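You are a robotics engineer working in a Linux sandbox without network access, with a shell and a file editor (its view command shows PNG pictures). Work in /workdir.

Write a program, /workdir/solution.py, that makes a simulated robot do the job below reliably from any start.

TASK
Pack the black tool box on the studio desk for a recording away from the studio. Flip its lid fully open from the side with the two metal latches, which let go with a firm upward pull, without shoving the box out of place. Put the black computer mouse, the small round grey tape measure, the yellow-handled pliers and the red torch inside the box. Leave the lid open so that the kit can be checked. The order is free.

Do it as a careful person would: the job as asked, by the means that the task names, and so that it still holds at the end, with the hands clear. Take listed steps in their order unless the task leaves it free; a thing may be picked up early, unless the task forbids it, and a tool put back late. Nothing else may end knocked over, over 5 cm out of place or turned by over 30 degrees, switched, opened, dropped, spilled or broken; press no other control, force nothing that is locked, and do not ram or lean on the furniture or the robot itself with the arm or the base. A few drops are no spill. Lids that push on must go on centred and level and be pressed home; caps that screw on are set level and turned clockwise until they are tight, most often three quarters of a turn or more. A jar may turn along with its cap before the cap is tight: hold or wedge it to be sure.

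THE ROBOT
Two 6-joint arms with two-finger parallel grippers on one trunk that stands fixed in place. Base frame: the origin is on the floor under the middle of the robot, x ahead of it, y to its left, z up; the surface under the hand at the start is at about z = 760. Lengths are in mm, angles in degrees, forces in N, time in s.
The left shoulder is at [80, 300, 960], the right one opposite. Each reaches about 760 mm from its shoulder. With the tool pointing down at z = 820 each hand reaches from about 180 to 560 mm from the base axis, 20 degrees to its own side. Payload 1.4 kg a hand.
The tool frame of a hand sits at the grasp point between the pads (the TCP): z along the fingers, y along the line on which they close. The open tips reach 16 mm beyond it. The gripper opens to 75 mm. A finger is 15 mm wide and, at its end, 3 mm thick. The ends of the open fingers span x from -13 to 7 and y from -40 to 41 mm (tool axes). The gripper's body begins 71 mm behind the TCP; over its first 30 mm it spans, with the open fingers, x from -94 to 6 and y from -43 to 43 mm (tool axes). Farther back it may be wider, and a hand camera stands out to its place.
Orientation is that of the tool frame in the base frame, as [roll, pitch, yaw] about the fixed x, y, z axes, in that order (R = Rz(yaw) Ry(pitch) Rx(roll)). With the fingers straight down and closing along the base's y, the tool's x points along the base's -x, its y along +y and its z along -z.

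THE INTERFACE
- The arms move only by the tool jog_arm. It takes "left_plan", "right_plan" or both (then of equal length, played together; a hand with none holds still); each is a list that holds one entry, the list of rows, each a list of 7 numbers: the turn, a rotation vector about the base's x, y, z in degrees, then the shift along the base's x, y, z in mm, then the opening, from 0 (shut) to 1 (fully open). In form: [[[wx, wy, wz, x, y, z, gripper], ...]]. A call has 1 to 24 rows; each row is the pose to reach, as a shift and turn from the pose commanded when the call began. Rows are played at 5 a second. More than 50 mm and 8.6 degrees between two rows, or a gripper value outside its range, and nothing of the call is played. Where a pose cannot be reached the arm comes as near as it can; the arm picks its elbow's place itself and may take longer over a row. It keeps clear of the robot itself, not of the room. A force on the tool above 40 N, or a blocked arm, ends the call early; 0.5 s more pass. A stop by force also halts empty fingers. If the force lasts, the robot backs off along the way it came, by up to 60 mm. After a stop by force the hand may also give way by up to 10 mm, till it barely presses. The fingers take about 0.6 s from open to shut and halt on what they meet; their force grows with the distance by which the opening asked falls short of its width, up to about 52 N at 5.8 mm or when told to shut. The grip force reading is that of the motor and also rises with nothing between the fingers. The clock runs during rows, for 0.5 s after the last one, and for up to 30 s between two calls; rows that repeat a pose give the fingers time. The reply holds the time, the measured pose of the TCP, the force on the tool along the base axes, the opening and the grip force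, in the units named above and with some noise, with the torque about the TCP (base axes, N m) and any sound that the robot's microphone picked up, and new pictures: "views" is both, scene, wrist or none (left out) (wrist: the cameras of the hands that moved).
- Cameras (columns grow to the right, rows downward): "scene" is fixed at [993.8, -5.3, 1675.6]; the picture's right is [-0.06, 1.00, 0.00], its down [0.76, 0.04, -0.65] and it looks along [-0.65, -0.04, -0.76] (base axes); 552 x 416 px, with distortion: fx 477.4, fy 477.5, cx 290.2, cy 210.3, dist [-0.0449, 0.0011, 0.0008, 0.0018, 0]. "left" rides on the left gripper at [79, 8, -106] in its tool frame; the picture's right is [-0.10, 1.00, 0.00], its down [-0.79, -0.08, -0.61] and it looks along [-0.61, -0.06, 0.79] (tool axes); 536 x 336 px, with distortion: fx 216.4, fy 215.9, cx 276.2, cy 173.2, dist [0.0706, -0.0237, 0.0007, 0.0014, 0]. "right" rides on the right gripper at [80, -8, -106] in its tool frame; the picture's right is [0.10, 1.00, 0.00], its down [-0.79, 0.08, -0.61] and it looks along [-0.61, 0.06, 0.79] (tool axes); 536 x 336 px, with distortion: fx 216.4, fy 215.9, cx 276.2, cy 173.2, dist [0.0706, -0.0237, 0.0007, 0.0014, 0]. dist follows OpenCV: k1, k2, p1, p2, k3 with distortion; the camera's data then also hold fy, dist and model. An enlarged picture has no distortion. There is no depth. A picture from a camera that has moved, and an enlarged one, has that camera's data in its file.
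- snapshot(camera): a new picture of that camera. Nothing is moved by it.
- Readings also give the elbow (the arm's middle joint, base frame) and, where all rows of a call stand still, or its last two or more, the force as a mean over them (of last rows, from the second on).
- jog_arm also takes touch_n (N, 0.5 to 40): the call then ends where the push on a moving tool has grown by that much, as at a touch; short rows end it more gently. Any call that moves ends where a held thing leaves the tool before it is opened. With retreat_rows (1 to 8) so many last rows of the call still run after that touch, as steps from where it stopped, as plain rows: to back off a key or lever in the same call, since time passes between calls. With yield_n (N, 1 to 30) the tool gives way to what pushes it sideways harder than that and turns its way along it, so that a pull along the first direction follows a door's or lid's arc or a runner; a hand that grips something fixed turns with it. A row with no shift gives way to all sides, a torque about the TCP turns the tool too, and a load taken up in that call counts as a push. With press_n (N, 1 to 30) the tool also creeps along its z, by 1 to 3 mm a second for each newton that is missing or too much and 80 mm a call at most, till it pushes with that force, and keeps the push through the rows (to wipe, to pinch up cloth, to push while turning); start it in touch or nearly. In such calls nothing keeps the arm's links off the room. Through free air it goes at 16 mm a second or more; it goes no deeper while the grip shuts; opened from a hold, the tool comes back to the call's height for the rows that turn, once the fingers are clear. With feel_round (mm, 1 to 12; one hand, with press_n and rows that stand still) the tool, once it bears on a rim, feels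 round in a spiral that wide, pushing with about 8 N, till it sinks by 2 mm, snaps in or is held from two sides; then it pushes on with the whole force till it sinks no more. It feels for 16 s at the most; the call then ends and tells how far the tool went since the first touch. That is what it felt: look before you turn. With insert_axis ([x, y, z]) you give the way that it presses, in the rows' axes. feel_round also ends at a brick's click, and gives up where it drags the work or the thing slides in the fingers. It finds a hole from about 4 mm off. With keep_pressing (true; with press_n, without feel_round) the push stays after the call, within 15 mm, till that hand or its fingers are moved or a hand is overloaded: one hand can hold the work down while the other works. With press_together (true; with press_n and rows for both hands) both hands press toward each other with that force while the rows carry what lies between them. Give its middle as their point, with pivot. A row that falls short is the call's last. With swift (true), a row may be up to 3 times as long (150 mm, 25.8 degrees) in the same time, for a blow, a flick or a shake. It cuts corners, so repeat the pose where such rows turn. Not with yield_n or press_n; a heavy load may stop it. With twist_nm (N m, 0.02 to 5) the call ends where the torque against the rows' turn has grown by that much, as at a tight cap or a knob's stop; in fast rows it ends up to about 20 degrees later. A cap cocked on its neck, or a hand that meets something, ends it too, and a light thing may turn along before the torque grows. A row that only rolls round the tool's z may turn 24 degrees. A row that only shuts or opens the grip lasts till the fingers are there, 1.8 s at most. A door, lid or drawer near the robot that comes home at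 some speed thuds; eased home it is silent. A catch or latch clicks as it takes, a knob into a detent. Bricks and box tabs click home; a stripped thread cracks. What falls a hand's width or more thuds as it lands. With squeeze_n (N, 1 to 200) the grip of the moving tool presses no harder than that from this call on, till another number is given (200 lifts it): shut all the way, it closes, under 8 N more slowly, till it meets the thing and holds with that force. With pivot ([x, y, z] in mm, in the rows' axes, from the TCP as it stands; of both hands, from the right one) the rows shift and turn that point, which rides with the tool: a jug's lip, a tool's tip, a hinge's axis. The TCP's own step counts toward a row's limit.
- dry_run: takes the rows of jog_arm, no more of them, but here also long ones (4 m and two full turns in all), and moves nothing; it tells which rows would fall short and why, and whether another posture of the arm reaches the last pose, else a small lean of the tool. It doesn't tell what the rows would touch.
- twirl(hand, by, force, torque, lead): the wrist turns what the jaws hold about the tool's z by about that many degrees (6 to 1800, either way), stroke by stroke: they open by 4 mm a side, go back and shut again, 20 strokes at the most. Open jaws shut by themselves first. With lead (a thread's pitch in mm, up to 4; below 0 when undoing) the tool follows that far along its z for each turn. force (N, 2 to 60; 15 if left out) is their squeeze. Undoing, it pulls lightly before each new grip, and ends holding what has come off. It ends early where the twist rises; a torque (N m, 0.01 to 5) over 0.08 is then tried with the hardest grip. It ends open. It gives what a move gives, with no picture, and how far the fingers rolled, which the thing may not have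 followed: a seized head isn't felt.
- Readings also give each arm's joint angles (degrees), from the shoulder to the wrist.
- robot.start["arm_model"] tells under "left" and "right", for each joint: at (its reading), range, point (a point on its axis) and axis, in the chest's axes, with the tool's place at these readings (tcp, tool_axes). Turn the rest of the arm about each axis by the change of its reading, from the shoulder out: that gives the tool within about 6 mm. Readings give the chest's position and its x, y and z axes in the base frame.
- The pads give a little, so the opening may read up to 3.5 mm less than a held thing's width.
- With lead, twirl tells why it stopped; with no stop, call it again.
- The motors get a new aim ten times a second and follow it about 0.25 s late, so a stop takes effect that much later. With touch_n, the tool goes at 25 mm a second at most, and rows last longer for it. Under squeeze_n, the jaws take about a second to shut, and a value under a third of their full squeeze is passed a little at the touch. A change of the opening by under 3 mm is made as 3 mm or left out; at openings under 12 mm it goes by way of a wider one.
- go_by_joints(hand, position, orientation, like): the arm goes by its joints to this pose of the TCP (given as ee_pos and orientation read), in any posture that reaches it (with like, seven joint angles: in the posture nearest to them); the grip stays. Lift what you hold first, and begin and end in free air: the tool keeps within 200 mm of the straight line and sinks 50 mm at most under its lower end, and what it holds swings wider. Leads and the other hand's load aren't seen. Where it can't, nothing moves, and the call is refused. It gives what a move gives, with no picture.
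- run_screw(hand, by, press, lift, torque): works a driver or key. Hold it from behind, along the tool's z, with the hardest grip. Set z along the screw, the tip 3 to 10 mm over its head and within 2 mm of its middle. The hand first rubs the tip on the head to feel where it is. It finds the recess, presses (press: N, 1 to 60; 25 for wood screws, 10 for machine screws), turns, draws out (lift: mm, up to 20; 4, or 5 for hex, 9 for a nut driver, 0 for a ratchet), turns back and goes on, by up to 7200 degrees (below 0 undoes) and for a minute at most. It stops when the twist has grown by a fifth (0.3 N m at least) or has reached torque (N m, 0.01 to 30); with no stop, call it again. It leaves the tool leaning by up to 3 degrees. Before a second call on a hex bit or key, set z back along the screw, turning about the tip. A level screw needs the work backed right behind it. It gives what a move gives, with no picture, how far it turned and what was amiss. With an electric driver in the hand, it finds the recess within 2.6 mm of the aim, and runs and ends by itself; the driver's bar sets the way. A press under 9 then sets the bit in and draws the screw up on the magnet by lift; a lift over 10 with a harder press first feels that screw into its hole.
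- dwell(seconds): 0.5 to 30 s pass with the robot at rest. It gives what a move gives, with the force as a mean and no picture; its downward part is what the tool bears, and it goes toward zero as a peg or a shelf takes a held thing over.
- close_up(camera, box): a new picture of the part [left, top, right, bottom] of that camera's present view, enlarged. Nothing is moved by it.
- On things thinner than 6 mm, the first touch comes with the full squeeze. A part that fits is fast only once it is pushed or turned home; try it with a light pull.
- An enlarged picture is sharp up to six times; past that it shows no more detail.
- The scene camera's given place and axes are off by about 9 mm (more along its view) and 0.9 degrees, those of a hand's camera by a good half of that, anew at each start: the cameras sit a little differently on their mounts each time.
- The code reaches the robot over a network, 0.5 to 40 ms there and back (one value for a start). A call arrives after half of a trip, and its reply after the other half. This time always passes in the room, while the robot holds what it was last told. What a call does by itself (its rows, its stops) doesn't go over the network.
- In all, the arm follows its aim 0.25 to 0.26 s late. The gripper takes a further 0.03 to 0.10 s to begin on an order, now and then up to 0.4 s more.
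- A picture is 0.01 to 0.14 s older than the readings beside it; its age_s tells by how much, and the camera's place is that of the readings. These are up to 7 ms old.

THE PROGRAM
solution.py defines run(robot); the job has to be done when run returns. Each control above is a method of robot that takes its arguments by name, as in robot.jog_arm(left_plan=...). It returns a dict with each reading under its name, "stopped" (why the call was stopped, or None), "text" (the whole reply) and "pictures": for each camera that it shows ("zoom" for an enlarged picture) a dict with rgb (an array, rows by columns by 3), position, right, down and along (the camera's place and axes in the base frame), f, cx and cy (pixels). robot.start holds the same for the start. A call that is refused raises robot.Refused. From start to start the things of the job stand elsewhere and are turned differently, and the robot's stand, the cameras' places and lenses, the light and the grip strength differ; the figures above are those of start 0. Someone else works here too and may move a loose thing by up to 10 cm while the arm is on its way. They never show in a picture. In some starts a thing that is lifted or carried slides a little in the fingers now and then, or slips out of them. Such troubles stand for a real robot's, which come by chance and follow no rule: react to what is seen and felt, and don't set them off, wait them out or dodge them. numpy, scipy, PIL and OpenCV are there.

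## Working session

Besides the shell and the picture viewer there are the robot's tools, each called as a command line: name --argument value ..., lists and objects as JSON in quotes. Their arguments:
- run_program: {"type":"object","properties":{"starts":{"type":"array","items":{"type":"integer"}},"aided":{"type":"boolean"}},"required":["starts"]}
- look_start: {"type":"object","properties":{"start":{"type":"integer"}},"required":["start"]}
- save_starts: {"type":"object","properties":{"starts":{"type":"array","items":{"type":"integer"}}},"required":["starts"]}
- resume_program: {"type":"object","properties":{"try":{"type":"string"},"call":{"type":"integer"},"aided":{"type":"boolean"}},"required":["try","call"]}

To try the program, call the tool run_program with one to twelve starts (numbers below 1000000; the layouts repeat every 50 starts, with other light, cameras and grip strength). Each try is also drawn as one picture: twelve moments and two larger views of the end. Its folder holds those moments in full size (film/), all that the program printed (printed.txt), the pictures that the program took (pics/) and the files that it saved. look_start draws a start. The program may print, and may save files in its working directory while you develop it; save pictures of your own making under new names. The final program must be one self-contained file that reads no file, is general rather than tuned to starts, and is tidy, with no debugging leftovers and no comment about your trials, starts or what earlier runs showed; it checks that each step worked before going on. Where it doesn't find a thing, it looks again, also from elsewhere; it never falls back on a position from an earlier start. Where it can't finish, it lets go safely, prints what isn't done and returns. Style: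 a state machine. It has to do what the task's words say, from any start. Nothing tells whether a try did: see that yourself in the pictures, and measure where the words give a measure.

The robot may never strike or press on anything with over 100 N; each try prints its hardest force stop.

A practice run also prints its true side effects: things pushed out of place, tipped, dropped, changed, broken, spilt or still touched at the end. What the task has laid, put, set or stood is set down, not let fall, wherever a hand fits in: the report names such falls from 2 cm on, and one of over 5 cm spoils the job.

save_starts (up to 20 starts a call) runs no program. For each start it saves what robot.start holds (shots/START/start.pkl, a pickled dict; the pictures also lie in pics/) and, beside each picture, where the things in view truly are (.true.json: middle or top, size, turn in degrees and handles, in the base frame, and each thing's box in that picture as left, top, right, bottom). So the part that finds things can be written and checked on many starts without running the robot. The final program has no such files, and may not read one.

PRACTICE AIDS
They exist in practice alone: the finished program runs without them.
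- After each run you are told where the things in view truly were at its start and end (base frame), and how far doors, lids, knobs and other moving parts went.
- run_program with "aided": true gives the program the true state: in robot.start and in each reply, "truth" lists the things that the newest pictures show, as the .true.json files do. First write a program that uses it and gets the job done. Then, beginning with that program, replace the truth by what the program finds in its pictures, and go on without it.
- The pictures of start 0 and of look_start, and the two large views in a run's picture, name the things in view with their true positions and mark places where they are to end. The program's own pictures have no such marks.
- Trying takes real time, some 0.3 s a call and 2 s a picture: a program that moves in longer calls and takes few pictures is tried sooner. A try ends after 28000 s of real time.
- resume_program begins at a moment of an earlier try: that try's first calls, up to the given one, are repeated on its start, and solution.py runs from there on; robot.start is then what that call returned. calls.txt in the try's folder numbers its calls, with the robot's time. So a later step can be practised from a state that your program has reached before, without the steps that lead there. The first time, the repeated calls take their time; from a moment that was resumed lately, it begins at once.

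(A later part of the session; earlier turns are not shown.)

```bash
cd /workdir/dev; sed -n 270,322p p6_job.py; cat tail_log.py; cat state.py; cat build.sh final.sh; cat t82.py
```

```text
        def tugged(back, up, roll):
            return arm.order(swung(arm.side, lift.rolled(tcp, axes, roll, 0), self.box.frame[1] @ (0, back, up)))

        helper, (tugs, strokes) = arm.other, blow.LEVELS[level]
        if blow.HANG and not self.move_bar(arm, lift, blow.HANG):
            return
        height = blow.HANG and arm.pose[0][2] - DESK - lift.held[0][2]
        helper.follow(joint_line(helper.goal, blow.posture(blow.START, height=height)), 10)
        helper.settle()
        watch(self, "ready", height, arm.miss @ self.box.frame[1], helper.miss @ self.box.frame[1], level=2)  #D
        self.check_bar(arm)
        tcp, axes, _ = forward(arm.side, arm.goal)
        rows = [tugged(*tug) for tug in tugs]
        arm.weight, arm.trim = LID_WEIGHT, np.zeros(6)
        rows += [tugged(*tug) for tug in blow.EASE]
        jog({arm: rows, helper: [helper.order(blow.posture(shift, height=height)) for shift in strokes]}, swift=True)
        watch(self, "blow", level, "width", arm.width)  #D
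        helper.follow(joint_line(helper.goal, blow.posture(blow.CLEAR)), 20)

    def unlatch(self):
        """One hand pulls the carry bar up firmly. Where that only lifts the box, the other one jolts it as well."""
        lift, blow = self.plan_unlatch()
        note("lift", lift.side, lift.angle, lift.choice, round(lift.value), type(blow).__name__, blow.choice, round(blow.value))  #D
        helper = self.arms[blow.side]
        self.park(helper.other)
        helper.opening = 0.0
        self.go(helper, blow.posture(blow.CLEAR), 25)
        arm = self.come_to_bar(lift)
        while True:
            self.take_bar(arm, lift)
            self.latched = not self.lid_comes(arm, lift)
            self.lower_bar(arm, lift)
            watch(self, "tested", self.latched, self.box.place - self.home, level=2)  #D
            self.set_back(arm, lift)
            if not self.latched or self.tries > LID_TRIES:
                break
            self.take_bar(arm, lift, 7)
            if self.tries:
                self.jolt(arm, lift, blow, int(self.tries % 3 != 1))
            else:
                self.move_bar(arm, lift, 10)
                watch(self, "pulled", arm.miss @ self.box.frame[1], level=2)  #D
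            self.tries += 1
            self.lower_bar(arm, lift)
            if arm.adrift:
                raise Failed("the hands were stopped short")
        self.leave_bar(arm, lift, 0)
        watch(self, "set back", self.box.place - self.home, "latched", self.latched)  #D
        self.find_box()
        return "choose"

    def plan_lid(self):
        room = self.room()


# ---- dev only
import pickle, time, traceback, io, base64, zlib
np.set_printoptions(precision=1, suppress=True, linewidth=220)
VERBOSE = globals().get('VERBOSE', 1); DEV_PATIENCE = globals().get("DEV_PATIENCE", 4)
class Logged:
    def __init__(s, r): s.r = r; s.start = r.start; s.Refused = r.Refused; s.log = []; s.T = {t['name']: t for t in r.start.get('truth', [])}; s.n = 0; s.watch = False; s.marks = []; s.ck = []; s.aided = 'truth' in r.start; s.T0 = dict(s.T)
    def __getattr__(s, name):
        def f(**kw):
            if s.watch and name == 'jog_arm': kw = dict(kw, views='scene')
            r = getattr(s.r, name)(**kw); s.n += 1
            s.log.append((name, kw, {k: ({c: p for c, p in v.items() if c != 'scene'} if k == 'pictures' else v) for k, v in dict(r).items()}))
            s.T.update({t['name']: t for t in r.get('truth', [])})
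            if r.get('stopped'): print('  call', s.n, 'STOP', r['stopped'].split(' (the readings')[0].split('; the comm')[0][11:])
            for l in r.get('text', '').split('\n'):
                if 'sound' in l or 'hear' in l or 'leant' in l: print('  call', s.n, l)
                if 'out of reach' in l: print('  call', s.n, l[:5], 'SHORT', l[l.index('(row'):][:90])
            return r
        return f
    def save(s): pickle.dump((dict(s.start), s.log), open('log.pkl', 'wb')); pickle.dump(s.ck, open('ckpt.pkl', 'wb'))
def note(*a, level=1):
    if level <= VERBOSE: print(*[round(float(x), 2) if isinstance(x, (float, np.floating)) or isinstance(x, np.ndarray) and x.ndim == 0 else x for x in a])
def watch(job, *a, level=1):
    R = job.robot
    if level > VERBOSE: return
    if not R.aided: return note(R.n, *a)
    R.snapshot(camera='scene'); L, T, T0 = R.T['tool box lid'], R.T['tool box'], R.T0['tool box']
    note(R.n, *a, '| lid', L['now'], 'z', int(L['pivot'][2]) - 884, int(L['handles'][0][2]) - 890, 'box', ((np.array(T['centre']) - T0['centre']) @ job.box.frame[1])[:2], T['yaw'] - T0['yaw'])
TRUE = {'mouse': ('computer mouse', 90), 'tape measure': ('tape measure', 0), 'torch': ('torch', 0), 'pliers': ('pliers', 0)}
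def truth(job, thing, place=None):
    R = job.robot
    if not R.aided: return ''
    name, turn = TRUE[thing.kind.name]; R.T.pop(name, None)
    for cam in ('scene', job.move.side if job.move else 'right'):
        if name not in R.T: R.snapshot(camera=cam)
    if name not in R.T: return 'unseen'
    T = R.T[name]; p = np.array([*T['centre'][:2], T['yaw'] + turn])
    return 'true z %s tilt %s %s' % (np.array(T['foot_top_z']) - 760, T['tilt'], '' if place is None else wrap(p - place))
def offset(job, thing):
    name, turn = TRUE[thing.kind.name]; T = job.robot.T.get(name)
    return wrap(np.array([*T['centre'][:2], T['yaw'] + turn]) - thing.place) if T else ''
def _named(name): return globals()[name]
class _P(pickle.Pickler):
    def persistent_id(s, o):
        if isinstance(o, Logged): return 'robot'
        if isinstance(o, Kind): return 'kind:' + o.name + '#%d' % [f.index(o) for f in FORMS if o in f][0]
        if isinstance(o, View): return 'view'
        if o is DESK_TOP: return 'class:DESK_TOP'
        if isinstance(o, dict) and 'left_ee_pos' in o: return 'reply'
        if isinstance(o, type) and globals().get(o.__name__) is o and o.__module__ == Job.__module__: return 'class:' + o.__name__
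def checkpoint(job, state):
    if job.robot.log and job.robot.log[-1][0] != 'jog_arm': job.robot.dwell(seconds=0.5)
    f = io.BytesIO(); _P(f, 2).dump((job, state, job.robot.T0)); job.robot.ck.append((job.robot.n, state, f.getvalue(), (job.robot.log[-1][2] if job.robot.log else job.robot.start)['t'])); job.robot.save()
    if state == globals().get('END'): raise SystemExit
    note('==', job.robot.n, state, 't', round(job.arms['left'].reply.get('t', 0)), level=2 if state in ('choose', 'put', 'check', 'pick') else 1)
def resumed(job, state):
    R = job.robot
    if 'STATES' not in globals() or R.start['t'] == 0: return job, state
    _, STATE, CALL = min(STATES, key=lambda s: abs(np.array(s[0]) - [R.start['t'], *R.start['left_ee_pos'], *R.start['right_ee_pos']]).sum())
    R.base = CALL
    class U(pickle.Unpickler):
        def persistent_load(s, p): return R if p == 'robot' else R.start if p == 'reply' else None if p == 'view' else globals()[p[6:]] if p.startswith('class:') else kind_of(p)
    old, state, R.T0 = U(io.BytesIO(zlib.decompress(base64.b85decode(STATE)))).load(); R.n = CALL; R.T = {**R.T0, **R.T}
    for side, arm in old.arms.items(): arm.__dict__ = {**job.arms[side].__dict__, **arm.__dict__}
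    for a in old.things: a.__dict__ = {**job.things[0].__dict__, 'seen': True, **a.__dict__, 'forms': [t for t in job.things if t.kind.name == a.kind.name][0].forms}
    old.things.sort(key=lambda t: [k.name for k in KINDS].index(t.kind.name))
    for k, v in globals().get('FIX', {}).get(CALL, {}).items(): [t for t in old.things if t.kind.name == k][0].place = np.array(v, float)
    old.__dict__ = {**job.__dict__, **old.__dict__}; old.views = []
    old.__dict__.update(globals().get('SET', {}))
    if old.brink is None: old.brink = Solid((globals().get('BRINK', 225) - 500, 0, DESK), (500, 2000, 500))
    if old.home is None: old.home = old.box.place.copy()
    return old, globals().get('BEGIN', 'choose' if state == 'done' else state)
def kind_of(p): return [f for f in FORMS if f[0].name == p[5:].split('#')[0]][0][int((p + '#0').split('#')[1])]
_run = run
def run(robot):
    robot = Logged(robot)
    try: _run(robot)
    except SystemExit: pass
    except Exception: traceback.print_exc()
    finally: robot.save()
VERBOSE=1; DEV_PATIENCE=8
#!/bin/sh
# usage: build.sh [dev tails...]
cd /workdir/dev; cat p1_kin.py p2_eye.py p2b_cal.py p2c_find.py p3_arm.py p4_box.py $(ls p5_*.py 2>/dev/null) p6_job.py "$@" > ../solution.py
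#!/bin/sh
cd /workdir/dev; cat p0_head.py p1_kin.py p2_eye.py p2b_cal.py p2c_find.py p3_arm.py p4_box.py p5_things.py p6_job.py | grep -v '#D$' > ../solution.py
python3 -m py_compile ../solution.py && grep -n 'note(\|watch(\|truth\|#D' ../solution.py; wc -l ../solution.py
import pickle,sys,numpy as np
np.set_printoptions(precision=2,suppress=True,linewidth=220)
st,log=pickle.load(open('../runs/%s/log.pkl'%sys.argv[1],'rb')); base=pickle.load(open('../runs/%s/ckpt.pkl'%sys.argv[1],'rb'))[0][0]
s=sys.argv[2]
for rng in sys.argv[3:]:
  a,b=map(int,rng.split('-'))
  for c in range(a,b+1):
    n,kw,r=log[c-1-base]
    T={t['name']:t for t in r.get('truth',[])}
    lid=(T['tool box lid']['now'] if 'tool box lid' in T else '', T['tool box']['centre'] if 'tool box' in T else '')
    if n!='jog_arm': print(c,n,lid); continue
    p=kw.get(s+'_plan')
    print(c,kw.get('squeeze_n'),len(p[0]) if p else '-',np.round(p[0][-1],0) if p else '',*[r.get(s+k) for k in ('_ee_pos','_orientation','_force','_torque','_gripper_width')],*lid,'CLICK'*('click' in r['text']),'STOP'*bool(r['stopped']))
  print()
```

```bash
cd /workdir/dev; export OMP_NUM_THREADS=1 OPENBLAS_NUM_THREADS=1; ls ../runs | tail -12; cat ../runs/065_start70/printed.txt | cut -c1-220 | head -120
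```

```text
057_start4
058_start52
059_start20
060_start20
061_start16
062_start16
063_start20
064_start72
064_start85
065_start70
065_start75
065_start89
== 0 survey t 0
matches 1106 box [599.1 182.6 269.3] 0.59
brink 324.3 -2.0
pliers [ 470.6 -232.8  220.5] 0.8 [-16.6  -4.2  -1.5]
torch [399.8  -5.9 274.9] 0.73 [-3.8 -7.1 -1.9]
mouse [662.7 -98.2 329. ] 0.47 [ -4.7 -11.8  -2. ]
tape measure [434.1 240.6 249.9] 0.67 [ 0.9 -9.6 -0.9]
== 48 find t 86
  spot 2 False mouse [ 4.4  0.9 -7.1] 0.55 true z [ 0. 38.] tilt 0 [ -9.1 -12.7   5.2]
tape measure Staging left [  -0.2  -18.5    3.2    0.3   84.9  394.  -159.1  186.4] -7.64 loss 11.0 fall 0.0
  hover [ 0.8 -0.9  2.3] 0.32 rival [-0.  -0.  -0.1] 0.32 true z [ 0. 67.] tilt 1 [ 0.1 -8.7 -3.2]
  hover [-4.8  6.2 -1.6] 0.31 rival [-40.5 104.5 -80.8] 0.24 true z [ 0. 67.] tilt 1 [  5.4 -15.4  -0.2]
  down [ 0.1 -0.6  0.8] dz -0.75 119.61
  grip 32.2 [ 0.3 -0.5  1.1]
  over 31.7 true z [ 44. 117.] tilt 4 
  set 31.7 [ 1.9 -3.  14.3] true z [ 0. 70.] tilt 4 
  left true z [ 0. 67.] tilt 1 [-9.  -7.8 -2.3]
  spot 2 False tape measure [ -1.5  -1.1 175.5] 0.44 true z [ 0. 67.] tilt 1 [  -7.5   -6.7 -177.7]
== 96 unlatch t 212
lift left 18 [ -0.1  -3.  -17.6 -10.9  -0.7] 18 Knock [  -4.1    9.8   11.4 -127.6] 9
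143 blow 0 width 21.6 | lid 2.3 z 1 9 box [13.9 12.1] -1.0
  call 146 heard: click
171 blow 1 width 22.1 | lid 18.0 z 1 66 box [ 12.4 -36.9] -1.0
  call 174 STOP row 10 (left hand): the held thing left the tool
unlatch: the carry bar is not in the hand
== 175 recover t 347
  adrift left [1.2 1.4 0.5]
  adrift right [-0.3 -0.5 -1.1]
box fit [43.4 10.  -1.5] 3.73 0.45 0
box fit [43.3  9.6 -0.3] 2.49 0.48 0
== 192 unlatch t 378
lift left 18 [ -0.3  -2.7 -24.6 -15.    0.7] 17 Knock [-5.2 -7.   6.6 97.8] 8
  call 200 heard: click
  call 220 STOP row 3 (right hand): the force on the tool passed its limit at 40 N
  call 220 heard: click
221 blow 1 width 18.7 | lid -0.0 z 1 1 box [20.9 40.5] -1.0
unlatch: the hands were stopped short
== 225 recover t 443
  adrift left [-1.  -5.2 -0.5]
  adrift right [ 1.6 -2.9  9.6]
box fit [ 6.   7.9 -2.8] 1.28 0.42 0
== 238 unlatch t 461
lift left 18 [ -0.4  -1.3 -11.   -9.7  -0.6] 18 Knock [-2.2 -1.2  0.8 16.3] 8
266 blow 0 width 22.1 | lid 4.2 z 1 16 box [13.6 20.3] -2.0
285 set back [-23.   11.9  -0.5] latched False | lid 2.1 z 1 8 box [13.6 20.3] -2.0
box fit [ 3.8  1.8 -1.4] 3.95 0.45 0.17
== 293 open_lid t 574
lift left 103 [  0.3  -6.1 -18.3  15.2   3.8] 15 None
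307 lifted 22.3 [-3.3  0.2  3.8] | lid 99.4 z 1 204 box [13.1 21.6] -2.0
313 left | lid 105.0 z 1 199 box [13.1 21.6] -2.0
box fit [-2.3  3.   0.2] 105.19 0.33 0.16
319 end | lid 105.0 z 1 199 box [13.1 21.6] -2.0
pliers Packing right [   0.6   -0.2   -1.8  -21.    81.  -100.2  -22.    19.7  105.7   31.2  -34.3] -12.78 loss 6.49 fall 35.72
  hover [ 0.  -1.  -0.3] 0.67 rival [-0.1  0.1 -0.1] 0.67 true z [-2. 17.] tilt 1 [-16.6  -3.2  -1.3]
  hover [ 1.1  0.3 -0.3] 0.63 rival [-0.  -0.1 -0. ] 0.63 true z [-2. 17.] tilt 1 [-17.7  -3.6  -1. ]
  down [0.9 1.4 3. ] dz -3.03 70.88
  grip 53.3 [1.1 2.6 3.4]
  over 53.3 true z [105. 210.] tilt 42 
  set 53.3 [ 1.6 -4.  -1.5] true z [-10.  87.] tilt 40 
  left true z [ 2. 21.] tilt 1 [-12.8 -18.5  -8.8]
  spot 2 True pliers [ -3.2  -2.6 353.1] 0.73 true z [ 2. 21.] tilt 1 [ -9.6 -16.   -1.9]
torch Packing left [ -0.5 -14.5  25.5  14.   76.3  88.5  33.   69.8  91.2  17.4  -8. ] -9.36 loss 5.85 fall 34.3
  hover [-5.9 10.8 -0.6] 0.19 rival [-33.2 -48.4  -4.2] 0.54 true z [-11.  53.] tilt 36 [-32.9 -55.9  -8.3]
== 371 find t 744
  spot 2 False torch [-35.7 -40.5  -5.5] 0.56 true z [-11.  53.] tilt 36 [-3.1 -4.6 -3.4]
mouse Packing right [  -0.5   30.3   18.9    5.5   70.4 -115.5   -4.8   66.3   77.    43.1  -15.7] -9.53 loss 9.2 fall 33.93
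  hover [ 1.5 -0.  -1.7] 0.36 rival [114.4  -9.2 -51.2] 0.45 true z [ 0. 38.] tilt 0 [-10.6 -12.6   6.9]
  hover [  9.4 -14.   -1.5] 0.34 rival [ 13.7  -4.4 -25.9] 0.46 true z [ 0. 38.] tilt 0 [-19.1   1.3   7.3]
== 393 find t 784
  spot 2 False mouse [-2.4 -1.4  7. ] 0.55 true z [ 0. 38.] tilt 0 [ -7.3 -11.3  -1.1]
tape measure Packing right [  -0.5   12.3   -1.5    0.    77.7 -115.2    4.1   61.1   75.9   44.1  -11.9] 9.4 loss 0.0 fall 22.24
  hover [ 0.4  2.  -4. ] 0.26 rival [-23.1  42.  353.3] 0.26 true z [ 0. 67.] tilt 1 [  -7.9   -8.6 -173.7]
  hover [-0.6  5.   1.3] 0.28 rival [-17.5  -1.4 349.3] 0.28 true z [ 0. 67.] tilt 1 [  -6.9  -11.7 -179. ]
  down [-1.7  1.4 -2.2] dz 2.52 108.95
  grip 32.2 [-0.7  0.8  0.4]
  over 31.9 true z [120. 218.] tilt 30 
  set 31.7 [-1.8 -4.4  6.7] true z [  7. 105.] tilt 31 
  left true z [ 3. 91.] tilt 24 [ -17.5  -23.  -178.2]
  spot 2 True tape measure [-76.1 -29.9  10.6] 0.3 true z [ 3. 91.] tilt 24 [ 58.6   6.9 171.1]
  spot 3 True tape measure [-21.1 -22.3  -3. ] 0.3 true z [ 3. 91.] tilt 24 [   3.6   -0.7 -175.3]
  spot 4 True tape measure [-19.4  -6.2  -1.6] 0.28 true z [ 3. 91.] tilt 24 [   1.9  -16.8 -176.7]
  spot 2 True tape measure [-64.3 121.  181.7] 0.27 true z [ 3. 91.] tilt 24 [  46.7 -144.     0.1]
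  spot 3 True tape measure [-58.5 202.1  -3.4] 0.29 true z [ 3. 91.] tilt 24 [  41.   134.9 -174.8]
  spot 4 True tape measure [-68.1  63.1 185. ] 0.29 true z [ 3. 91.] tilt 24 [ 50.6 -86.1  -3.2]
  spot 2 False tape measure [  63.9 -186.4  -52.7] 0.39 true z [ 3. 91.] tilt 24 [ -81.4  163.4 -125.5]
  spot 3 False tape measure [  63.3 -186.   116. ] 0.4 true z [ 3. 91.] tilt 24 [-80.8 163.   65.8]
  spot 4 False tape measure [  69.  -187.3  -48.1] 0.38 true z [ 3. 91.] tilt 24 [ -86.5  164.3 -130.2]
torch Packing left [ -0.5  36.9  29.2 -39.9  66.   11.8  34.1  73.6  68.4  10.8  -7.6] -8.68 loss 4.21 fall 29.23
  hover [-0.7  2.6  1. ] 0.53 rival [-0.1 -0.1 -0.1] 0.53 true z [-11.  53.] tilt 36 [-2.3 -7.1 -4.4]
  hover [-1.1 -0.5 -0.1] 0.47 rival [ 0.   0.1 -0. ] 0.47 true z [-11.  53.] tilt 36 [-1.3 -6.6 -4.3]
  down [-0.3 -0.2 -5. ] dz 3.54 136.32
  grip 29.0 [ 0.1 -1.2 -0.5]
  over 29.0 true z [121. 239.] tilt 75 
  set 29.0 [ 1.2 -0.1  4.2] true z [ -2. 111.] tilt 76 
  left true z [-9. 55.] tilt 72 [-10.7  -5.4  -3.5]
  spot 2 True torch [-6.4  6.2  0.7] 0.69 true z [-9. 55.] tilt 72 [ -4.3 -11.6  -4.2]
mouse Staging right [  -0.5   31.9   16.1   -1.4   90.   497.3 -190.9  -42.8] -34.51 loss 23.91 fall 0.0
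  hover [-2.   1.6 -0.4] 0.33 rival [  89.2  -86.8 -313. ] 0.43 true z [ 0. 38.] tilt 0 [ -5.3 -12.9  -0.7]
  hover [ 6.6 13.5 -4. ] 0.34 rival [ -61.9 -112.3 -320. ] 0.4 true z [ 0. 38.] tilt 0 [-13.5 -25.1   3. ]
  down [ 1.  -0.2  0.1] dz -0.63 34.42
  grip 61.2 [ 1.5 -0.9  1.3]
  over 61.2 true z [ 63. 102.] tilt 0 
  set 61.2 [-1.   0.2 -0.2] true z [-1. 39.] tilt 1 
  left true z [ 0. 38.] tilt 0 [ -8.2 -11.1  -1. ]
  spot 2 False mouse [  1.9  -2.  355.3] 0.56 true z [ 0. 38.] tilt 0 [-10.1  -9.1   3.6]
mouse Packing left [ -0.5  49.6  19.7 -14.   90.  108.3  10.4  74.7  96.    9.7 -11.4] -13.68 loss 4.67 fall 33.79
  hover [ 4.2 -8.8 -3.6] 0.27 rival [120.3  91.4 -38.9] 0.44 true z [ 0. 38.] tilt 0 [-14.3  -0.3   7.3]
== 563 find t 1083
  spot 2 False mouse [-0.9  0.8 -0.9] 0.52 true z [ 0. 38.] tilt 0 [-9.2 -9.8  4.6]
mouse Packing left [ -0.5  46.4  18.8 -16.6  88.  100.4  13.9  77.8  92.6  11.4 -10.4] -13.63 loss 4.25 fall 33.28
  hover [ 3.9 -4.7 -4. ] 0.29 rival [  -0.7  107.6 -293.9] 0.38 true z [ 0. 38.] tilt 0 [-13.1  -5.1   8.6]
  hover [-7.3 -4.5  1.9] 0.21 rival [  97.7   62.8 -282. ] 0.43 true z [ 0. 38.] tilt 0 [-1.9 -5.3  2.6]
== 579 find t 1115
  spot 2 False mouse [ 3.  -1.9 -2. ] 0.42 true z [ 0. 38.] tilt 0 [-12.2  -8.    6.6]
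  spot 3 False mouse [  89.3   29.9 -306. ] 0.33 true z [ 0. 38.] tilt 0 [-98.4 -39.7 -49.4]
  spot 4 False mouse [ 0.3 -1.3  3.2] 0.48 true z [ 0. 38.] tilt 0 [-9.4 -8.6  1.4]
mouse Packing left [ -0.5  46.2  20.  -15.8  84.8 103.1  13.6  78.2  88.7  10.9 -10. ] -13.98 loss 4.54 fall 32.55
  hover [ 4.2 -0.5  1.7] 0.32 rival [  63.    51.6 -232.9] 0.43 true z [ 0. 38.] tilt 0 [-13.7  -8.   -0.3]
  hover [-4.1  2.3 -4. ] 0.19 rival [ 115.3   46.7 -243.9] 0.46 true z [ 0. 38.] tilt 0 [ -5.8 -10.8   5.2]
  down [-1.1 -1.2 -0.9] dz 0.95 59.11
```

```bash
cd /workdir/dev; cat ../runs/065_start75/printed.txt | cut -c1-220 | head -90; echo; cat ../runs/065_start89/printed.txt | cut -c1-220 | head -60
```

```text
== 0 survey t 0
matches 591 box [525.1  52.4 262.7] 0.6
brink 183.75 -4.8
pliers [ 202.8 -266.4   87.2] 0.71 [13.2  8.4  0.8]
torch [ 268.4 -251.8  268.6] 0.78 [4.6 7.8 1.4]
mouse [ 459.7 -359.9  281.9] 0.67 [ 3.3 12.9  3.1]
tape measure [220.3  -4.3 208.7] 0.55 [-5.3  3.3  0.3]
== 48 unlatch t 86
lift left 18 [ 0.1 -8.2 10.6 36.2 -2.8] 14 Flick [  2.9   6.6   9.  -86.7] 8
95 blow 0 width 17.9 | lid 29.7 z 1 105 box [ -4.2 -22.7] 1.0
112 set back [-19.3   2.7   0.2] latched False | lid 2.1 z 1 8 box [ -4.5 -20.7] 0.0
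box fit [0.3 3.1 0.8] 4.0 0.38 0.2
== 118 open_lid t 225
lift left 20 [  0.6 -17.2   7.7  32.5  -1.7] 14 (array([  2.1,  -4.5,   0.6,   6. ,  -7. ,  22. , -90.8]), 22)
  call 126 heard: click
open_lid: the lid does not come up
== 135 recover t 276
box fit [ 1.8  4.6 -0. ] 0.08 0.39 0
== 145 unlatch t 293
lift left 18 [  0.2 -10.4   9.6  31.5  -2.2] 15 Flick [ -2.5  11.9  12.  -82.8] 4
  call 176 STOP row 2 (left hand): the held thing left the tool
unlatch: the carry bar is not in the hand
== 176 recover t 363
  adrift left [ 0.9 -0.1 -0.3]
  adrift right [ 0.1 -0.  -0. ]
box fit [-36.9   1.5   3. ] 1.07 0.36 0
box fit [-40.5   0.5   1.1] 2.51 0.48 0
== 193 unlatch t 392
lift left 18 [  0.  -11.3   9.5  28.   -0.7] 16 Flick [  0.6  13.9  20.  -82.5] 0
215 set back [-6.5 -2.1 -1.3] latched False | lid 2.1 z 1 8 box [  7.6 -10. ] -2.0
box fit [-6.5 -2.3 -0.1] 0.96 0.36 0.22
== 221 open_lid t 457
lift left 20 [  0.3 -13.5  10.6  36.3   0.1] 14 (array([  1.7,  22.2,   7.3,   2.5,  -7.3,  22.5, -90.7]), 22)
239 lifted 20.7 [-1.7  0.9 -2.4] | lid 19.1 z 1 70 box [  7.6 -10. ] -2.0
242 under [-0.2 -0.3  1.9] | lid 20.0 z 1 73 box [  7.6 -10. ] -2.0
246 left | lid 19.9 z 1 73 box [  7.6 -10. ] -2.0
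249 pushed [ 2.6 -3.2 15.2] | lid 105.0 z 1 199 box [  6.9 -12.1] -2.0
box fit [-6.1 -1.8  0.2] 106.7 0.34 0.22
258 end | lid 105.0 z 1 199 box [  6.9 -12.1] -2.0
pliers Packing left None -inf loss inf fall False
torch Packing right [  0.5  -2.5  -0.9 -14.6  90.   45.6 -18.4  15.4 -81.   -2.6   5.2] 22.97 loss 0.0 fall 0.08
  hover [ 0.3 -0.3  0.6] 0.57 rival [ 0.  -0.1  0.1] 0.57 true z [ 0. 44.] tilt 0 [4.2 8.1 0.8]
  hover [-0.1 -0.8 -0.7] 0.57 rival [ 0.  -0.1 -0. ] 0.57 true z [ 0. 44.] tilt 0 [4.3 8.9 1.6]
  down [ 1.1 -0.   0.8] dz -0.77 142.34
  grip 29.2 [1.  0.8 2.1]
  over 29.2 true z [130. 184.] tilt 8 
  set 29.2 [-0.6  1.   1.7] true z [ 1. 53.] tilt 8 
  left true z [ 4. 48.] tilt 0 [-3.1  4.8  1.5]
  spot 2 True torch [ 1.4 -5.5 -0.6] 0.63 true z [ 4. 48.] tilt 0 [-4.5 10.3  2. ]
mouse Packing right [ -0.5  28.3  -6.4   0.6  89.5 -60.1  28.4  27.1  52.   38.6 -11.7] 19.89 loss 0.0 fall 7.66
  hover [-2.5 -1.7 -0.3] 0.42 rival [-125.3 -112.1   62.4] 0.42 true z [ 0. 38.] tilt 0 [ 5.9 14.6  3.4]
  hover [  1.8 -11.    3.1] 0.22 rival [  14.5  -41.8 -282.2] 0.41 true z [ 0. 38.] tilt 0 [ 3.4 25.2  0.2]
== 307 find t 646
  spot 2 False mouse [  0.8   2.2 -10.5] 0.41 true z [ 0. 38.] tilt 0 [ 4.5 12.  13.8]
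  spot 3 False mouse [-0.7  1.3 -6.9] 0.47 true z [ 0. 38.] tilt 0 [ 5.9 12.9 10.2]
tape measure Packing left [  0.5  -6.9  -1.8  -0.1  90.  -13.9  31.   30.4  90.6  -6.8 -11.3] 21.91 loss 0.0 fall 1.34
  hover [-1.2 -4.5  2.1] 0.32 rival [ 0.1 -0.   0. ] 0.32 true z [ 0. 67.] tilt 1 [-4.1  7.8 -1.8]
  hover [ 0.5 -3.1 -4. ] 0.3 rival [   1.5    0.1 -172. ] 0.31 true z [ 0. 67.] tilt 1 [-5.4  8.   3.5]
  down [-1.   0.2  0.4] dz -0.53 113.13
  grip 32.0 [-0.3  0.1  0.8]
  over 32.0 true z [132. 203.] tilt 9 
  set 32.0 [-1.6  0.3 -1.4] true z [ 4. 77.] tilt 10 
  left true z [ 4. 71.] tilt 1 [-8.4  9.6  2.4]
  spot 2 True tape measure [ -3.9  -2.2 184.1] 0.5 true z [ 4. 71.] tilt 1 [ -4.6  11.9 178.3]
== 353 find t 721
  spot 2 False pliers [-1.5  3.8 -0.8] 0.71 true z [-2. 17.] tilt 1 [14.7  4.5  1.6]
pliers Packing left None -inf loss inf fall False
mouse Packing right [  -0.5   12.4    4.    -0.4   77.8 -102.    17.    23.5   73.4   40.   -21.4] 13.32 loss 0.0 fall 20.99
  hover [0.1 3.  3.7] 0.43 rival [ 1.1 -1.   3.7] 0.48 true z [ 0. 38.] tilt 0 [5.9 9.8 6.5]
  hover [-4.1 -2.  -0.1] 0.25 rival [  81.    92.8 -177. ] 0.37 true z [ 0. 38.] tilt 0 [10.  12.5  7.3]
  down [ 1.1 -3.   1.5] dz -1.87 103.11
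  grip 62.0 [ 1.9 -4.5  4. ]
  over 62.0 true z [119. 222.] tilt 37 
  set 62.0 [-0.6 -0.  -1.4] true z [-11.  92.] tilt 37 
  left true z [ 4. 42.] tilt 0 [-8.   7.2 -9.4]
  spot 2 True mouse [  5.1  -4.1 -15.3] 0.44 true z [ 4. 42.] tilt 0 [-13.1  11.3   5.8]
  spot 3 True mouse [ 1.5 -6.3 -7.6] 0.48 true z [ 4. 42.] tilt 0 [-9.5 13.5 -1.9]
== 402 find t 803
  spot 2 False pliers [ -0.2  -7.7 360.7] 0.67 true z [-2. 17.] tilt 1 [14.9 12.2  0.9]
pliers Packing left None -inf loss inf fall False
== 411 find t 819
  spot 2 False pliers [  -3.1   -4.8 -361.6] 0.5 true z [-2. 17.] tilt 1 [18.  17.   2.5]
  spot 3 False pliers [   0.3    7.  -360.4] 0.66 true z [-2. 17.] tilt 1 [14.6  5.1  1.2]
pliers Packing left None -inf loss inf fall False
== 424 find t 849
  spot 2 False pliers [  0.7   0.6 359.6] 0.66 true z [-2. 17.] tilt 1 [13.9  4.6  1.6]
pliers Packing left None -inf loss inf fall False
== 432 find t 867
  spot 2 False pliers [ -7.6 -14.4  -0.1] 0.55 true z [-2. 17.] tilt 1 [21.4 18.9  1.8]
  spot 3 False pliers [ -4.4 -18.2  -1.9] 0.53 true z [-2. 17.] tilt 1 [18.3 22.8  3.5]

== 0 survey t 0
matches 1206 box [625.8  85.9  86.8] 0.63
brink 222.78 -3.2
pliers [ 289.9 -266.5  142.1] 0.82 [ 7.1  7.5 -0.1]
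torch [261.  -14.1 262. ] 0.78 [ 5.   0.1 -1. ]
mouse [ 531.1 -287.5  125.4] 0.65 [ 0.9 -2.5 -2.4]
tape measure [354.3 273.2  95.2] 0.65 [   4.7   -1.2 -179.2]
== 48 unlatch t 85
lift left 18 [ -0.5  -6.7 -26.6 -14.6   0.1] 17 Knock [   1.2    7.8    8.4 -123.4] 9
  call 91 STOP row 4 (left hand): the held thing left the tool
92 blow 0 width 0.0 | lid 2.4 z 1 10 box [14.4 -6.2] 2.0
unlatch: the carry bar is not in the hand
== 93 recover t 187
  adrift left [ 1.2 -0.7  0.9]
  adrift right [-0.1  0.  -1.8]
box fit [14.2 12.3  1.3] 2.89 0.43 0
== 106 unlatch t 204
lift left 18 [ -0.7  -8.7 -27.2 -15.1  -0.2] 16 Knock [  -0.6    8.6    8.1 -121.1] 9
123 set back [ 6.4 16.7  1.4] latched False | lid 2.4 z 1 10 box [14.2 -5.6] 2.0
box fit [ 2.7 -3.7 -0.1] 4.0 0.4 0.12
== 129 open_lid t 258
lift left 103 [ -0.4  -8.9 -27.2  15.4   0.8] 13 None
146 lifted 22.4 [ 2.2 -3.7 24.5] | lid 79.0 z 1 205 box [18.1 29.6] 2.0
151 left | lid 105.0 z 1 199 box [17.1 28.6] 3.0
box fit [-30.3   6.    3.6] 105.32 0.34 0.2
157 end | lid 105.0 z 1 199 box [18.8 27.4] 3.0
pliers Staging right [   0.5    4.     0.1   -2.7   90.   283.6 -255.5 -125.2] -30.56 loss 12.51 fall 0.0
  hover [-1.1 -0.5 -0.6] 0.67 rival [-0.2 -0.1  0.1] 0.67 true z [-2. 17.] tilt 1 [8.1 8.  0.5]
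  hover [ 0.2  1.2 -0.1] 0.6 rival [ -0.1  -0.1 360.2] 0.6 true z [-2. 17.] tilt 1 [7.9 6.8 0.6]
  down [ 0.4 -0.4  1.7] dz -1.76 138.48
  grip 50.2 [ 1.1 -2.5  2.3]
  over 50.2 true z [69. 88.] tilt 1 
  set 50.2 [0.7 0.4 1.8] true z [-1. 17.] tilt 1 
  left true z [-2. 17.] tilt 1 [-1.3 -1.9  0.2]
  spot 2 False pliers [ -0.8  -3.5 360.9] 0.73 true z [-2. 17.] tilt 1 [-0.5  1.6 -0.7]
pliers Packing left [ -0.8  40.6  -3.6 -60.3  44.1 146.1  37.3  78.2 -57.9  18.7   3.3] -24.76 loss 0.85 fall 32.62
  hover [ 5.1 -2.   0.5] 0.42 rival [-15.3 -23.4   0.4] 0.44 true z [-2. 17.] tilt 1 [-5.6  3.5 -1.2]
  hover [ 1.3 -4.8  0.3] 0.35 rival [-17.3 -26.5   0.2] 0.39 true z [-2. 17.] tilt 1 [-1.8  6.3 -1. ]
== 202 find t 419
  spot 2 False pliers [ 1.3  1.4 -0.4] 0.62 true z [-2. 17.] tilt 1 [-1.8  0.2 -0.3]
torch Packing left [  0.4 -24.  -15.9 -52.   58.  109.5  34.5  96.5  74.5  12.5 -12.6] -20.56 loss 3.41 fall 38.27
  hover [-2.1 -1.6  0.3] 0.49 rival [-0.1 -0.  -0. ] 0.49 true z [ 0. 44.] tilt 0 [ 7.1  1.6 -1.3]
  hover [0.4 0.6 0.3] 0.5 rival [0.1 0.  0.1] 0.5 true z [ 0. 44.] tilt 0 [ 6.6  1.  -1.5]
  down [ 0.7  1.1 -1.5] dz 1.33 150.19
  grip 28.1 [0.2 0.8 0.7]
  over 28.1 true z [130. 266.] tilt 36 
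  set 28.1 [ 1.7 -1.4  7.7] true z [  7. 141.] tilt 35 
  left true z [ 4. 48.] tilt 0 [ 5.3 17.  -1.4]
  spot 2 True torch [  0.7  15.4 358.8] 0.59 true z [ 4. 48.] tilt 0 [ 4.6  1.6 -0.2]
mouse Packing right [  -0.5  -16.1  -12.2   13.9   35.  -111.1   -2.1   69.9   80.3   49.3  -10.5] -8.66 loss 3.18 fall 34.19
  hover [-2.4  2.3  0.5] 0.51 rival [-3.5 -3.  -8.1] 0.43 true z [ 0. 38.] tilt 0 [ 3.3 -4.8 -2.9]
  hover [ 0.6 -0.3  0.5] 0.51 rival [ 0.   0.1 -0.1] 0.51 true z [ 0. 38.] tilt 0 [ 2.7 -4.5 -3.5]
  down [-3.5  2.2  2.4] dz -3.65 108.91
  grip 55.4 [-4.2  2.3  3.1]
  over 55.4 true z [121. 241.] tilt 63 
  set 55.4 [2.7 0.2 6. ] true z [ -3. 118.] tilt 63 
  left true z [ 4. 42.] tilt 0 [  8.2   7.1 -15. ]
  spot 2 True mouse [  4.3   9.6 -17.7] 0.51 true z [ 4. 42.] tilt 0 [ 3.9 -2.4  2.8]
tape measure Packing right [  -0.2   44.9   -5.4    0.5   90.  -110.7   21.2   60.7   81.1   50.5   -4.9] -4.12 loss 4.25 fall 32.72
  hover [ 4.8 11.  -0.1] 0.24 rival [ 11.8  72.  251.4] 0.28 true z [ 0. 67.] tilt 1 [  -0.   -12.2 -179.1]
```

```bash
cd /workdir/dev; export OMP_NUM_THREADS=1 OPENBLAS_NUM_THREADS=1; python3 t82.py 065_start70 left 120-150 165-175 196-222 | cut -c1-230
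```

```text
120 200 3 [0. 0. 0. 0. 0. 0. 0.] [594.9, 173.3, 963.9] [-160.4, -4.2, -88.8] [2.0, -0.7, 4.3] [0.05, -0.19, 0.16] 22.1 -0.0 [593.0, 171.0, 822.0]  
121 200 8 [ -8. -20.   1.  45. -19. 124.   0.] [597.3, 170.4, 972.8] [-160.9, -4.6, -88.6] [-10.0, 1.1, -19.8] [-0.23, -0.23, -0.07] 22.1 0.1 [592.0, 172.0, 824.0]  
122 18 3 [  3.  11.   0. -18.   4. -62.   0.] [593.8, 170.9, 967.7] [-162.2, -4.1, -88.5] [-0.2, 1.3, -5.2] [-0.02, 0.18, -0.18] 22.3 0.0 [592.0, 172.0, 822.0]  
123 18 6 [  3.   3.   0.  -9.   5. -32.   0.] [593.9, 171.3, 966.1] [-160.7, -3.8, -88.5] [11.7, -1.3, 5.4] [0.0, 0.26, -0.04] 22.3 -0.0 [592.0, 172.0, 822.0]  
124 18 3 [-0.  0.  0.  0.  0.  0.  0.] [593.9, 171.2, 965.8] [-160.8, -3.8, -88.5] [6.6, -0.3, 2.9] [-0.03, 0.14, -0.04] 22.3 -0.0 [592.0, 172.0, 822.0]  
125 200 1 [-1.  1. -1. -5. -1.  3.  1.] [594.4, 169.4, 969.6] [-160.0, -4.5, -89.1] [2.9, -0.3, 0.9] [0.01, -0.03, 0.05] 50.2 -0.0 [592.0, 172.0, 822.0]  
126 200 3 [  1.   2.   0.  -4.   2. -10.   0.] [590.5, 170.0, 965.2] [-161.0, -4.2, -89.1] [2.7, 0.4, 2.0] [-0.01, -0.03, 0.0] 28.3 -0.0 [592.0, 172.0, 822.0]  
127 2 5 [0. 0. 0. 0. 0. 0. 0.] [592.7, 170.0, 965.8] [-160.5, -4.3, -89.1] [-3.8, 1.1, 1.0] [-0.03, -0.15, 0.08] 22.3 -0.0 [592.0, 172.0, 822.0]  
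128 200 3 [0. 0. 0. 0. 0. 0. 0.] [592.9, 170.4, 965.9] [-160.5, -4.3, -89.0] [-0.9, 0.6, 0.1] [-0.02, -0.1, 0.04] 22.1 -0.0 [592.0, 172.0, 822.0]  
129 18 6 [ -3. -14.   0.  13.  -6.  56.   0.] [591.9, 169.6, 970.4] [-155.6, -5.2, -89.3] [9.1, -0.3, -5.6] [-0.17, -0.13, 0.01] 22.1 0.0 [592.0, 172.0, 822.0]  
130 18 5 [-1. -4.  0. -0. -1. 14.  0.] [589.4, 169.8, 971.7] [-153.4, -4.8, -89.2] [11.2, -2.3, -7.2] [-0.17, -0.06, -0.01] 21.8 0.0 [590.0, 173.0, 822.0]  
131 18 5 [-0. -2.  0.  1. -1.  8.  0.] [587.8, 170.0, 972.3] [-152.9, -4.7, -89.2] [9.2, -1.1, -6.7] [-0.15, -0.12, -0.05] 21.8 0.1 [588.0, 173.0, 822.0]  
132 18 5 [-0. -0.  0. -0.  0.  1.  0.] [586.3, 170.5, 972.3] [-152.8, -4.6, -89.2] [10.9, -0.1, -7.2] [-0.1, -0.12, -0.01] 21.8 0.1 [587.0, 173.0, 822.0]  
133 18 2 [  1.   4.   1.   2.   2. -36.   0.] [586.4, 170.6, 969.7] [-152.8, -4.3, -89.0] [-7.0, 1.9, -7.2] [-0.07, -0.25, -0.02] 21.8 -0.0 [587.0, 173.0, 822.0]  
134 18 18 [  2.  14.  -1. -13.   7. -43.   0.] [587.9, 173.2, 967.1] [-160.6, -3.8, -88.5] [-12.6, 1.9, 0.1] [0.02, -0.33, 0.11] 22.1 -0.0 [587.0, 173.0, 822.0]  
135 18 3 [-0. -0.  0.  0.  0.  0.  0.] [587.8, 172.9, 967.3] [-160.5, -3.8, -88.5] [-7.6, 0.8, 0.8] [0.09, -0.21, 0.13] 22.1 -0.0 [587.0, 173.0, 822.0]  
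136 200 1 [-0. -1. -0. -3.  2. 10.  1.] [590.1, 172.9, 970.0] [-159.3, -4.4, -88.8] [11.8, -2.3, 2.7] [0.05, 0.03, 0.12] 50.2 -0.0 [587.0, 173.0, 822.0]  
137 200 3 [  1.   2.   0.  -4.   2. -10.   0.] [584.9, 173.1, 966.9] [-160.6, -4.3, -89.0] [0.7, -0.4, 1.2] [0.0, -0.01, 0.05] 28.3 -0.0 [587.0, 173.0, 822.0]  
138 2 5 [  2.   4.  -0. -11.   5. -24.   0.] [588.4, 174.0, 963.5] [-160.6, -4.1, -88.8] [3.9, -1.7, 5.8] [0.07, -0.05, 0.09] 22.3 -0.0 [587.0, 173.0, 822.0]  
139 200 3 [0. 0. 0. 0. 0. 0. 0.] [588.4, 174.1, 963.5] [-160.5, -4.1, -88.8] [6.2, -1.6, 6.6] [0.15, 0.23, 0.09] 22.1 -0.0 [587.0, 173.0, 822.0]  
140 None -  [588.4, 174.1, 963.5] [-160.5, -4.1, -88.8] [5.7, -0.8, 7.1] [0.18, 0.33, 0.05] 22.1 -0.0 [587.0, 173.0, 822.0]  
141 None -  [588.4, 174.1, 963.5] [-160.5, -4.1, -88.8] [6.8, -1.7, 6.9] [0.16, 0.15, 0.07] 22.1 -0.0 [587.0, 173.0, 822.0]  
142 None 4 [ -5. -24.   0.  29. -13.  80.   0.] [581.8, 180.4, 975.8] [-150.2, -3.6, -88.9] [-2.4, 1.5, -6.5] [-0.2, -0.63, -0.01] 21.6 2.3 [586.0, 184.0, 822.0]  
143 snapshot (2.3, [586.0, 184.0, 822.0])
144 None -  [581.8, 180.4, 975.5] [-150.3, -3.5, -88.9] [-8.5, 2.4, -8.4] [-0.01, -0.59, 0.13] 21.6 2.3 [586.0, 184.0, 822.0]  
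145 18 2 [ 2.  1.  1. -6. 11. -3.  0.] [581.7, 181.5, 975.8] [-150.2, -3.4, -88.7] [8.0, -0.5, -1.7] [0.07, 0.03, 0.06] 21.6 2.4 [586.0, 184.0, 822.0]  
146 18 22 [  1.  17.  -1.  -6.  -3. -55.   0.] [586.4, 181.2, 967.2] [-160.2, -2.6, -88.2] [-14.2, 2.4, -2.0] [0.2, -0.43, -0.01] 22.1 -0.0 [586.0, 184.0, 822.0] CLICK 
147 18 3 [0. 0. 0. 0. 0. 0. 0.] [586.4, 180.5, 967.3] [-160.2, -2.6, -88.3] [-4.9, 1.5, 0.6] [0.19, -0.21, 0.0] 22.1 -0.0 [586.0, 184.0, 822.0]  
148 200 2 [-0. -1. -1. -5.  5. 11.  1.] [586.8, 179.1, 969.8] [-159.8, -4.2, -88.6] [7.3, -0.7, 3.3] [0.07, 0.07, 0.04] 50.2 -0.0 [586.0, 184.0, 822.0]  
149 200 3 [  1.   2.   0.  -4.   2. -10.   0.] [583.6, 179.1, 967.6] [-160.7, -4.2, -89.0] [1.6, -0.8, 0.7] [0.02, 0.05, 0.04] 28.3 -0.0 [586.0, 184.0, 822.0]  
150 2 5 [ 0.  0. -0.  0.  0.  0.  0.] [585.8, 178.9, 968.3] [-160.2, -4.4, -88.9] [2.2, -1.4, 1.7] [0.03, -0.12, 0.09] 22.3 -0.0 [586.0, 184.0, 822.0]  

165 200 3 [  1.   2.   0.  -4.   2. -10.   0.] [590.6, 174.3, 965.3] [-161.0, -4.2, -89.1] [5.9, -0.6, 3.5] [0.05, 0.08, 0.06] 28.1 -0.0 [592.0, 182.0, 822.0]  
166 2 5 [  2.   4.  -0. -11.   5. -24.   0.] [593.1, 175.9, 963.5] [-160.7, -4.0, -88.9] [-5.4, 0.7, 1.0] [0.05, -0.17, 0.1] 22.3 -0.0 [592.0, 182.0, 822.0]  
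167 200 3 [0. 0. 0. 0. 0. 0. 0.] [593.1, 175.4, 963.6] [-160.7, -3.9, -89.0] [0.3, -0.8, 4.0] [0.04, 0.04, -0.01] 22.1 -0.0 [592.0, 182.0, 822.0]  
168 None -  [593.1, 175.4, 963.6] [-160.7, -3.9, -88.9] [-0.5, -0.1, 3.3] [0.07, 0.0, -0.02] 22.1 -0.0 [592.0, 182.0, 822.0]  
169 None -  [593.1, 175.4, 963.6] [-160.7, -3.9, -88.9] [0.7, 0.0, 3.9] [0.05, -0.06, 0.02] 22.1 -0.0 [592.0, 182.0, 822.0]  
170 None 4 [ -5. -23.   0.  28. -12.  80.   0.] [603.6, 174.1, 1001.8] [-144.6, -5.2, -90.0] [-0.6, 1.1, -3.8] [0.11, 0.08, -0.29] 22.1 18.0 [635.0, 182.0, 822.0]  
171 snapshot (18.0, [635.0, 182.0, 822.0])
172 None -  [603.7, 174.4, 1001.8] [-144.6, -5.2, -90.0] [-2.6, 0.4, -4.0] [0.11, -0.18, -0.04] 21.8 18.0 [635.0, 182.0, 822.0]  
173 10 2 [ 0. -7.  1. 13.  4. 34.  0.] [604.0, 175.8, 1003.7] [-144.3, -5.2, -89.9] [6.3, -1.6, -4.0] [0.0, 0.08, 0.0] 22.3 18.0 [635.0, 182.0, 822.0]  
174 10 24 [  3.  24.  -1. -25.   4. -91.   0.] [601.5, 175.8, 990.4] [-150.0, -4.7, -89.5] [1.1, 0.2, 0.5] [-0.02, 0.01, 0.02] 0.0 2.1 [633.0, 182.0, 822.0]  STOP
175 10 3 [-0.  1. -0.  0.  1. -4.  0.] [601.3, 176.5, 990.0] [-150.3, -4.7, -89.5] [-5.9, 0.7, -1.8] [0.03, -0.01, -0.01] 0.0 2.1 [633.0, 182.0, 822.0]  

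196 10 1 [ 1.  0. -0.  0.  3.  1.  1.] [624.3, 185.2, 995.5] [-153.7, -4.4, -90.1] [-13.4, 0.9, -4.8] [-0.01, -0.1, 0.07] 49.7 2.1 [633.0, 182.0, 822.0]  
197 200 6 [ -0.  -0.   0.  12.  -2. -28.   1.] [632.6, 183.3, 974.2] [-153.8, -4.3, -90.1] [-2.3, 1.6, 4.1] [-0.01, 0.14, -0.01] 49.9 1.7 [633.0, 182.0, 822.0]  
198 200 3 [  1.   2.   0.  -5.   2. -12.   0.] [631.9, 184.1, 969.5] [-154.2, -4.1, -90.0] [5.8, -0.1, 6.3] [0.06, 0.17, 0.04] 27.8 1.7 [633.0, 182.0, 822.0]  
199 2 5 [-0.  0.  0.  0.  0.  0.  0.] [631.9, 184.2, 968.4] [-154.3, -4.1, -90.0] [3.1, -0.3, 4.9] [0.04, 0.06, 0.04] 22.3 1.7 [633.0, 182.0, 822.0]  
200 200 3 [ 0.  0. -0.  0.  0.  0.  0.] [633.6, 183.7, 965.6] [-154.4, -4.2, -89.5] [5.6, -0.6, 5.4] [-0.03, 0.25, 0.09] 21.8 -0.0 [633.0, 182.0, 822.0] CLICK 
201 18 6 [ -4. -15.   1.  10.  -7.  73.   0.] [632.0, 183.1, 971.0] [-148.8, -4.6, -89.7] [9.1, -0.6, -6.3] [-0.17, -0.22, -0.1] 21.4 0.0 [633.0, 182.0, 822.0]  
202 18 5 [-1. -5.  0. -1. -1. 17.  0.] [627.8, 183.5, 972.5] [-146.1, -4.6, -89.7] [6.3, 0.0, -8.9] [-0.18, -0.29, -0.06] 21.1 0.0 [629.0, 183.0, 822.0]  
203 18 5 [-0. -2. -0.  1. -1.  9.  0.] [627.0, 184.1, 973.0] [-145.6, -4.7, -89.7] [9.2, -0.8, -8.7] [-0.15, -0.24, -0.06] 21.1 0.1 [628.0, 183.0, 822.0]  
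204 18 5 [-0. -0.  0. -0.  0.  1.  0.] [626.9, 184.0, 973.0] [-145.6, -4.5, -89.7] [11.0, -0.7, -8.9] [-0.09, -0.17, -0.08] 21.1 0.1 [628.0, 183.0, 822.0]  
205 18 2 [  1.   5.   1.   2.   2. -43.   0.] [627.0, 183.5, 970.4] [-145.6, -4.4, -89.6] [1.7, 1.9, -3.1] [-0.11, -0.2, -0.11] 21.1 -0.0 [628.0, 183.0, 822.0]  
206 18 23 [  2.  16.  -1. -13.   6. -49.   0.] [628.3, 185.1, 967.2] [-154.2, -3.8, -89.0] [-8.5, 0.1, -1.8] [-0.03, -0.25, 0.07] 21.8 -0.0 [628.0, 183.0, 822.0]  
207 18 3 [ 0. -0.  0.  0.  0.  0.  0.] [628.3, 185.1, 967.2] [-154.2, -3.8, -89.0] [-8.7, 0.7, -1.2] [0.06, -0.29, 0.17] 21.8 -0.0 [628.0, 183.0, 822.0]  
208 200 2 [ 1. -1.  1. -2.  2. 11.  0.] [628.2, 185.5, 968.5] [-153.5, -3.8, -88.9] [7.6, -1.8, 2.6] [0.11, -0.05, 0.05] 21.6 -0.0 [628.0, 183.0, 822.0]  
209 200 12 [ -0.   0.  -1. -32. -15.  -1.   0.] [616.4, 181.8, 969.3] [-149.6, -3.3, -87.7] [10.3, 0.7, 0.0] [0.05, -0.24, -0.07] 21.1 -0.0 [619.0, 182.0, 822.0]  
210 200 2 [  0.   1.  -1. -13.  -7.  -0.   0.] [608.4, 178.9, 969.2] [-149.5, -2.9, -87.5] [9.8, 1.6, -1.6] [-0.04, -0.59, 0.02] 21.1 -0.0 [611.0, 179.0, 822.0]  
211 200 2 [ 0.  1. -1. -8. -4. -0.  0.] [602.4, 176.4, 969.5] [-149.9, -2.6, -87.5] [15.0, -0.5, -0.5] [-0.01, -0.47, -0.02] 21.1 -0.0 [605.0, 177.0, 822.0]  
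212 200 2 [ 1. -6.  4. 27. 15.  3.  0.] [602.9, 177.8, 969.0] [-149.1, -2.5, -87.1] [8.1, -0.2, 2.7] [-0.02, -0.37, 0.07] 21.1 -0.0 [604.0, 177.0, 822.0]  
213 200 10 [-2.  5. -0.  1.  1. -9.  1.] [604.2, 176.7, 972.4] [-152.3, -4.3, -87.4] [-7.1, 0.9, -0.6] [0.03, -0.06, 0.01] 50.2 -0.0 [604.0, 177.0, 822.0]  
214 200 3 [  1.   2.  -0.  -5.   2. -11.   0.] [601.6, 175.7, 966.8] [-153.6, -4.2, -87.3] [-5.8, 1.7, -0.7] [0.02, 0.02, -0.06] 28.1 -0.0 [604.0, 177.0, 822.0]  
215 2 5 [  2.   5.  -0. -14.   5. -27.   0.] [602.4, 176.9, 964.6] [-153.6, -4.1, -87.2] [-1.9, 0.0, 5.4] [0.13, 0.07, 0.01] 25.2 -0.0 [604.0, 177.0, 822.0]  
216 200 3 [0. 0. 0. 0. 0. 0. 0.] [603.6, 177.4, 965.6] [-153.2, -4.1, -87.4] [-1.4, -0.3, 5.7] [0.1, -0.26, 0.05] 21.6 -0.0 [604.0, 177.0, 822.0]  
217 None -  [603.6, 177.4, 965.6] [-153.2, -4.1, -87.4] [-0.4, -0.2, 5.9] [0.13, -0.17, 0.04] 21.6 -0.0 [604.0, 177.0, 822.0]  
218 None -  [603.6, 177.4, 965.6] [-153.2, -4.1, -87.4] [-0.4, 0.1, 6.7] [0.15, -0.22, 0.02] 21.6 -0.0 [604.0, 177.0, 822.0]  
219 None -  [603.6, 177.4, 965.6] [-153.2, -4.1, -87.4] [-0.5, -0.4, 4.9] [0.17, -0.25, 0.0] 21.6 -0.0 [604.0, 177.0, 822.0]  
220 None 4 [ -5. -26.  -0.  34. -13.  99.   0.] [550.6, 186.7, 972.4] [-143.2, -2.5, -87.4] [-4.5, 1.4, 0.5] [0.03, -0.49, 0.08] 18.7 -0.0 [557.0, 190.0, 822.0] CLICK STOP
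221 snapshot (-0.0, [557.0, 190.0, 822.0])
222 None -  [550.5, 186.8, 972.3] [-143.2, -2.5, -87.4] [-2.2, 1.2, -0.2] [0.03, -0.5, 0.1] 18.5 -0.0 [557.0, 190.0, 822.0]  
```

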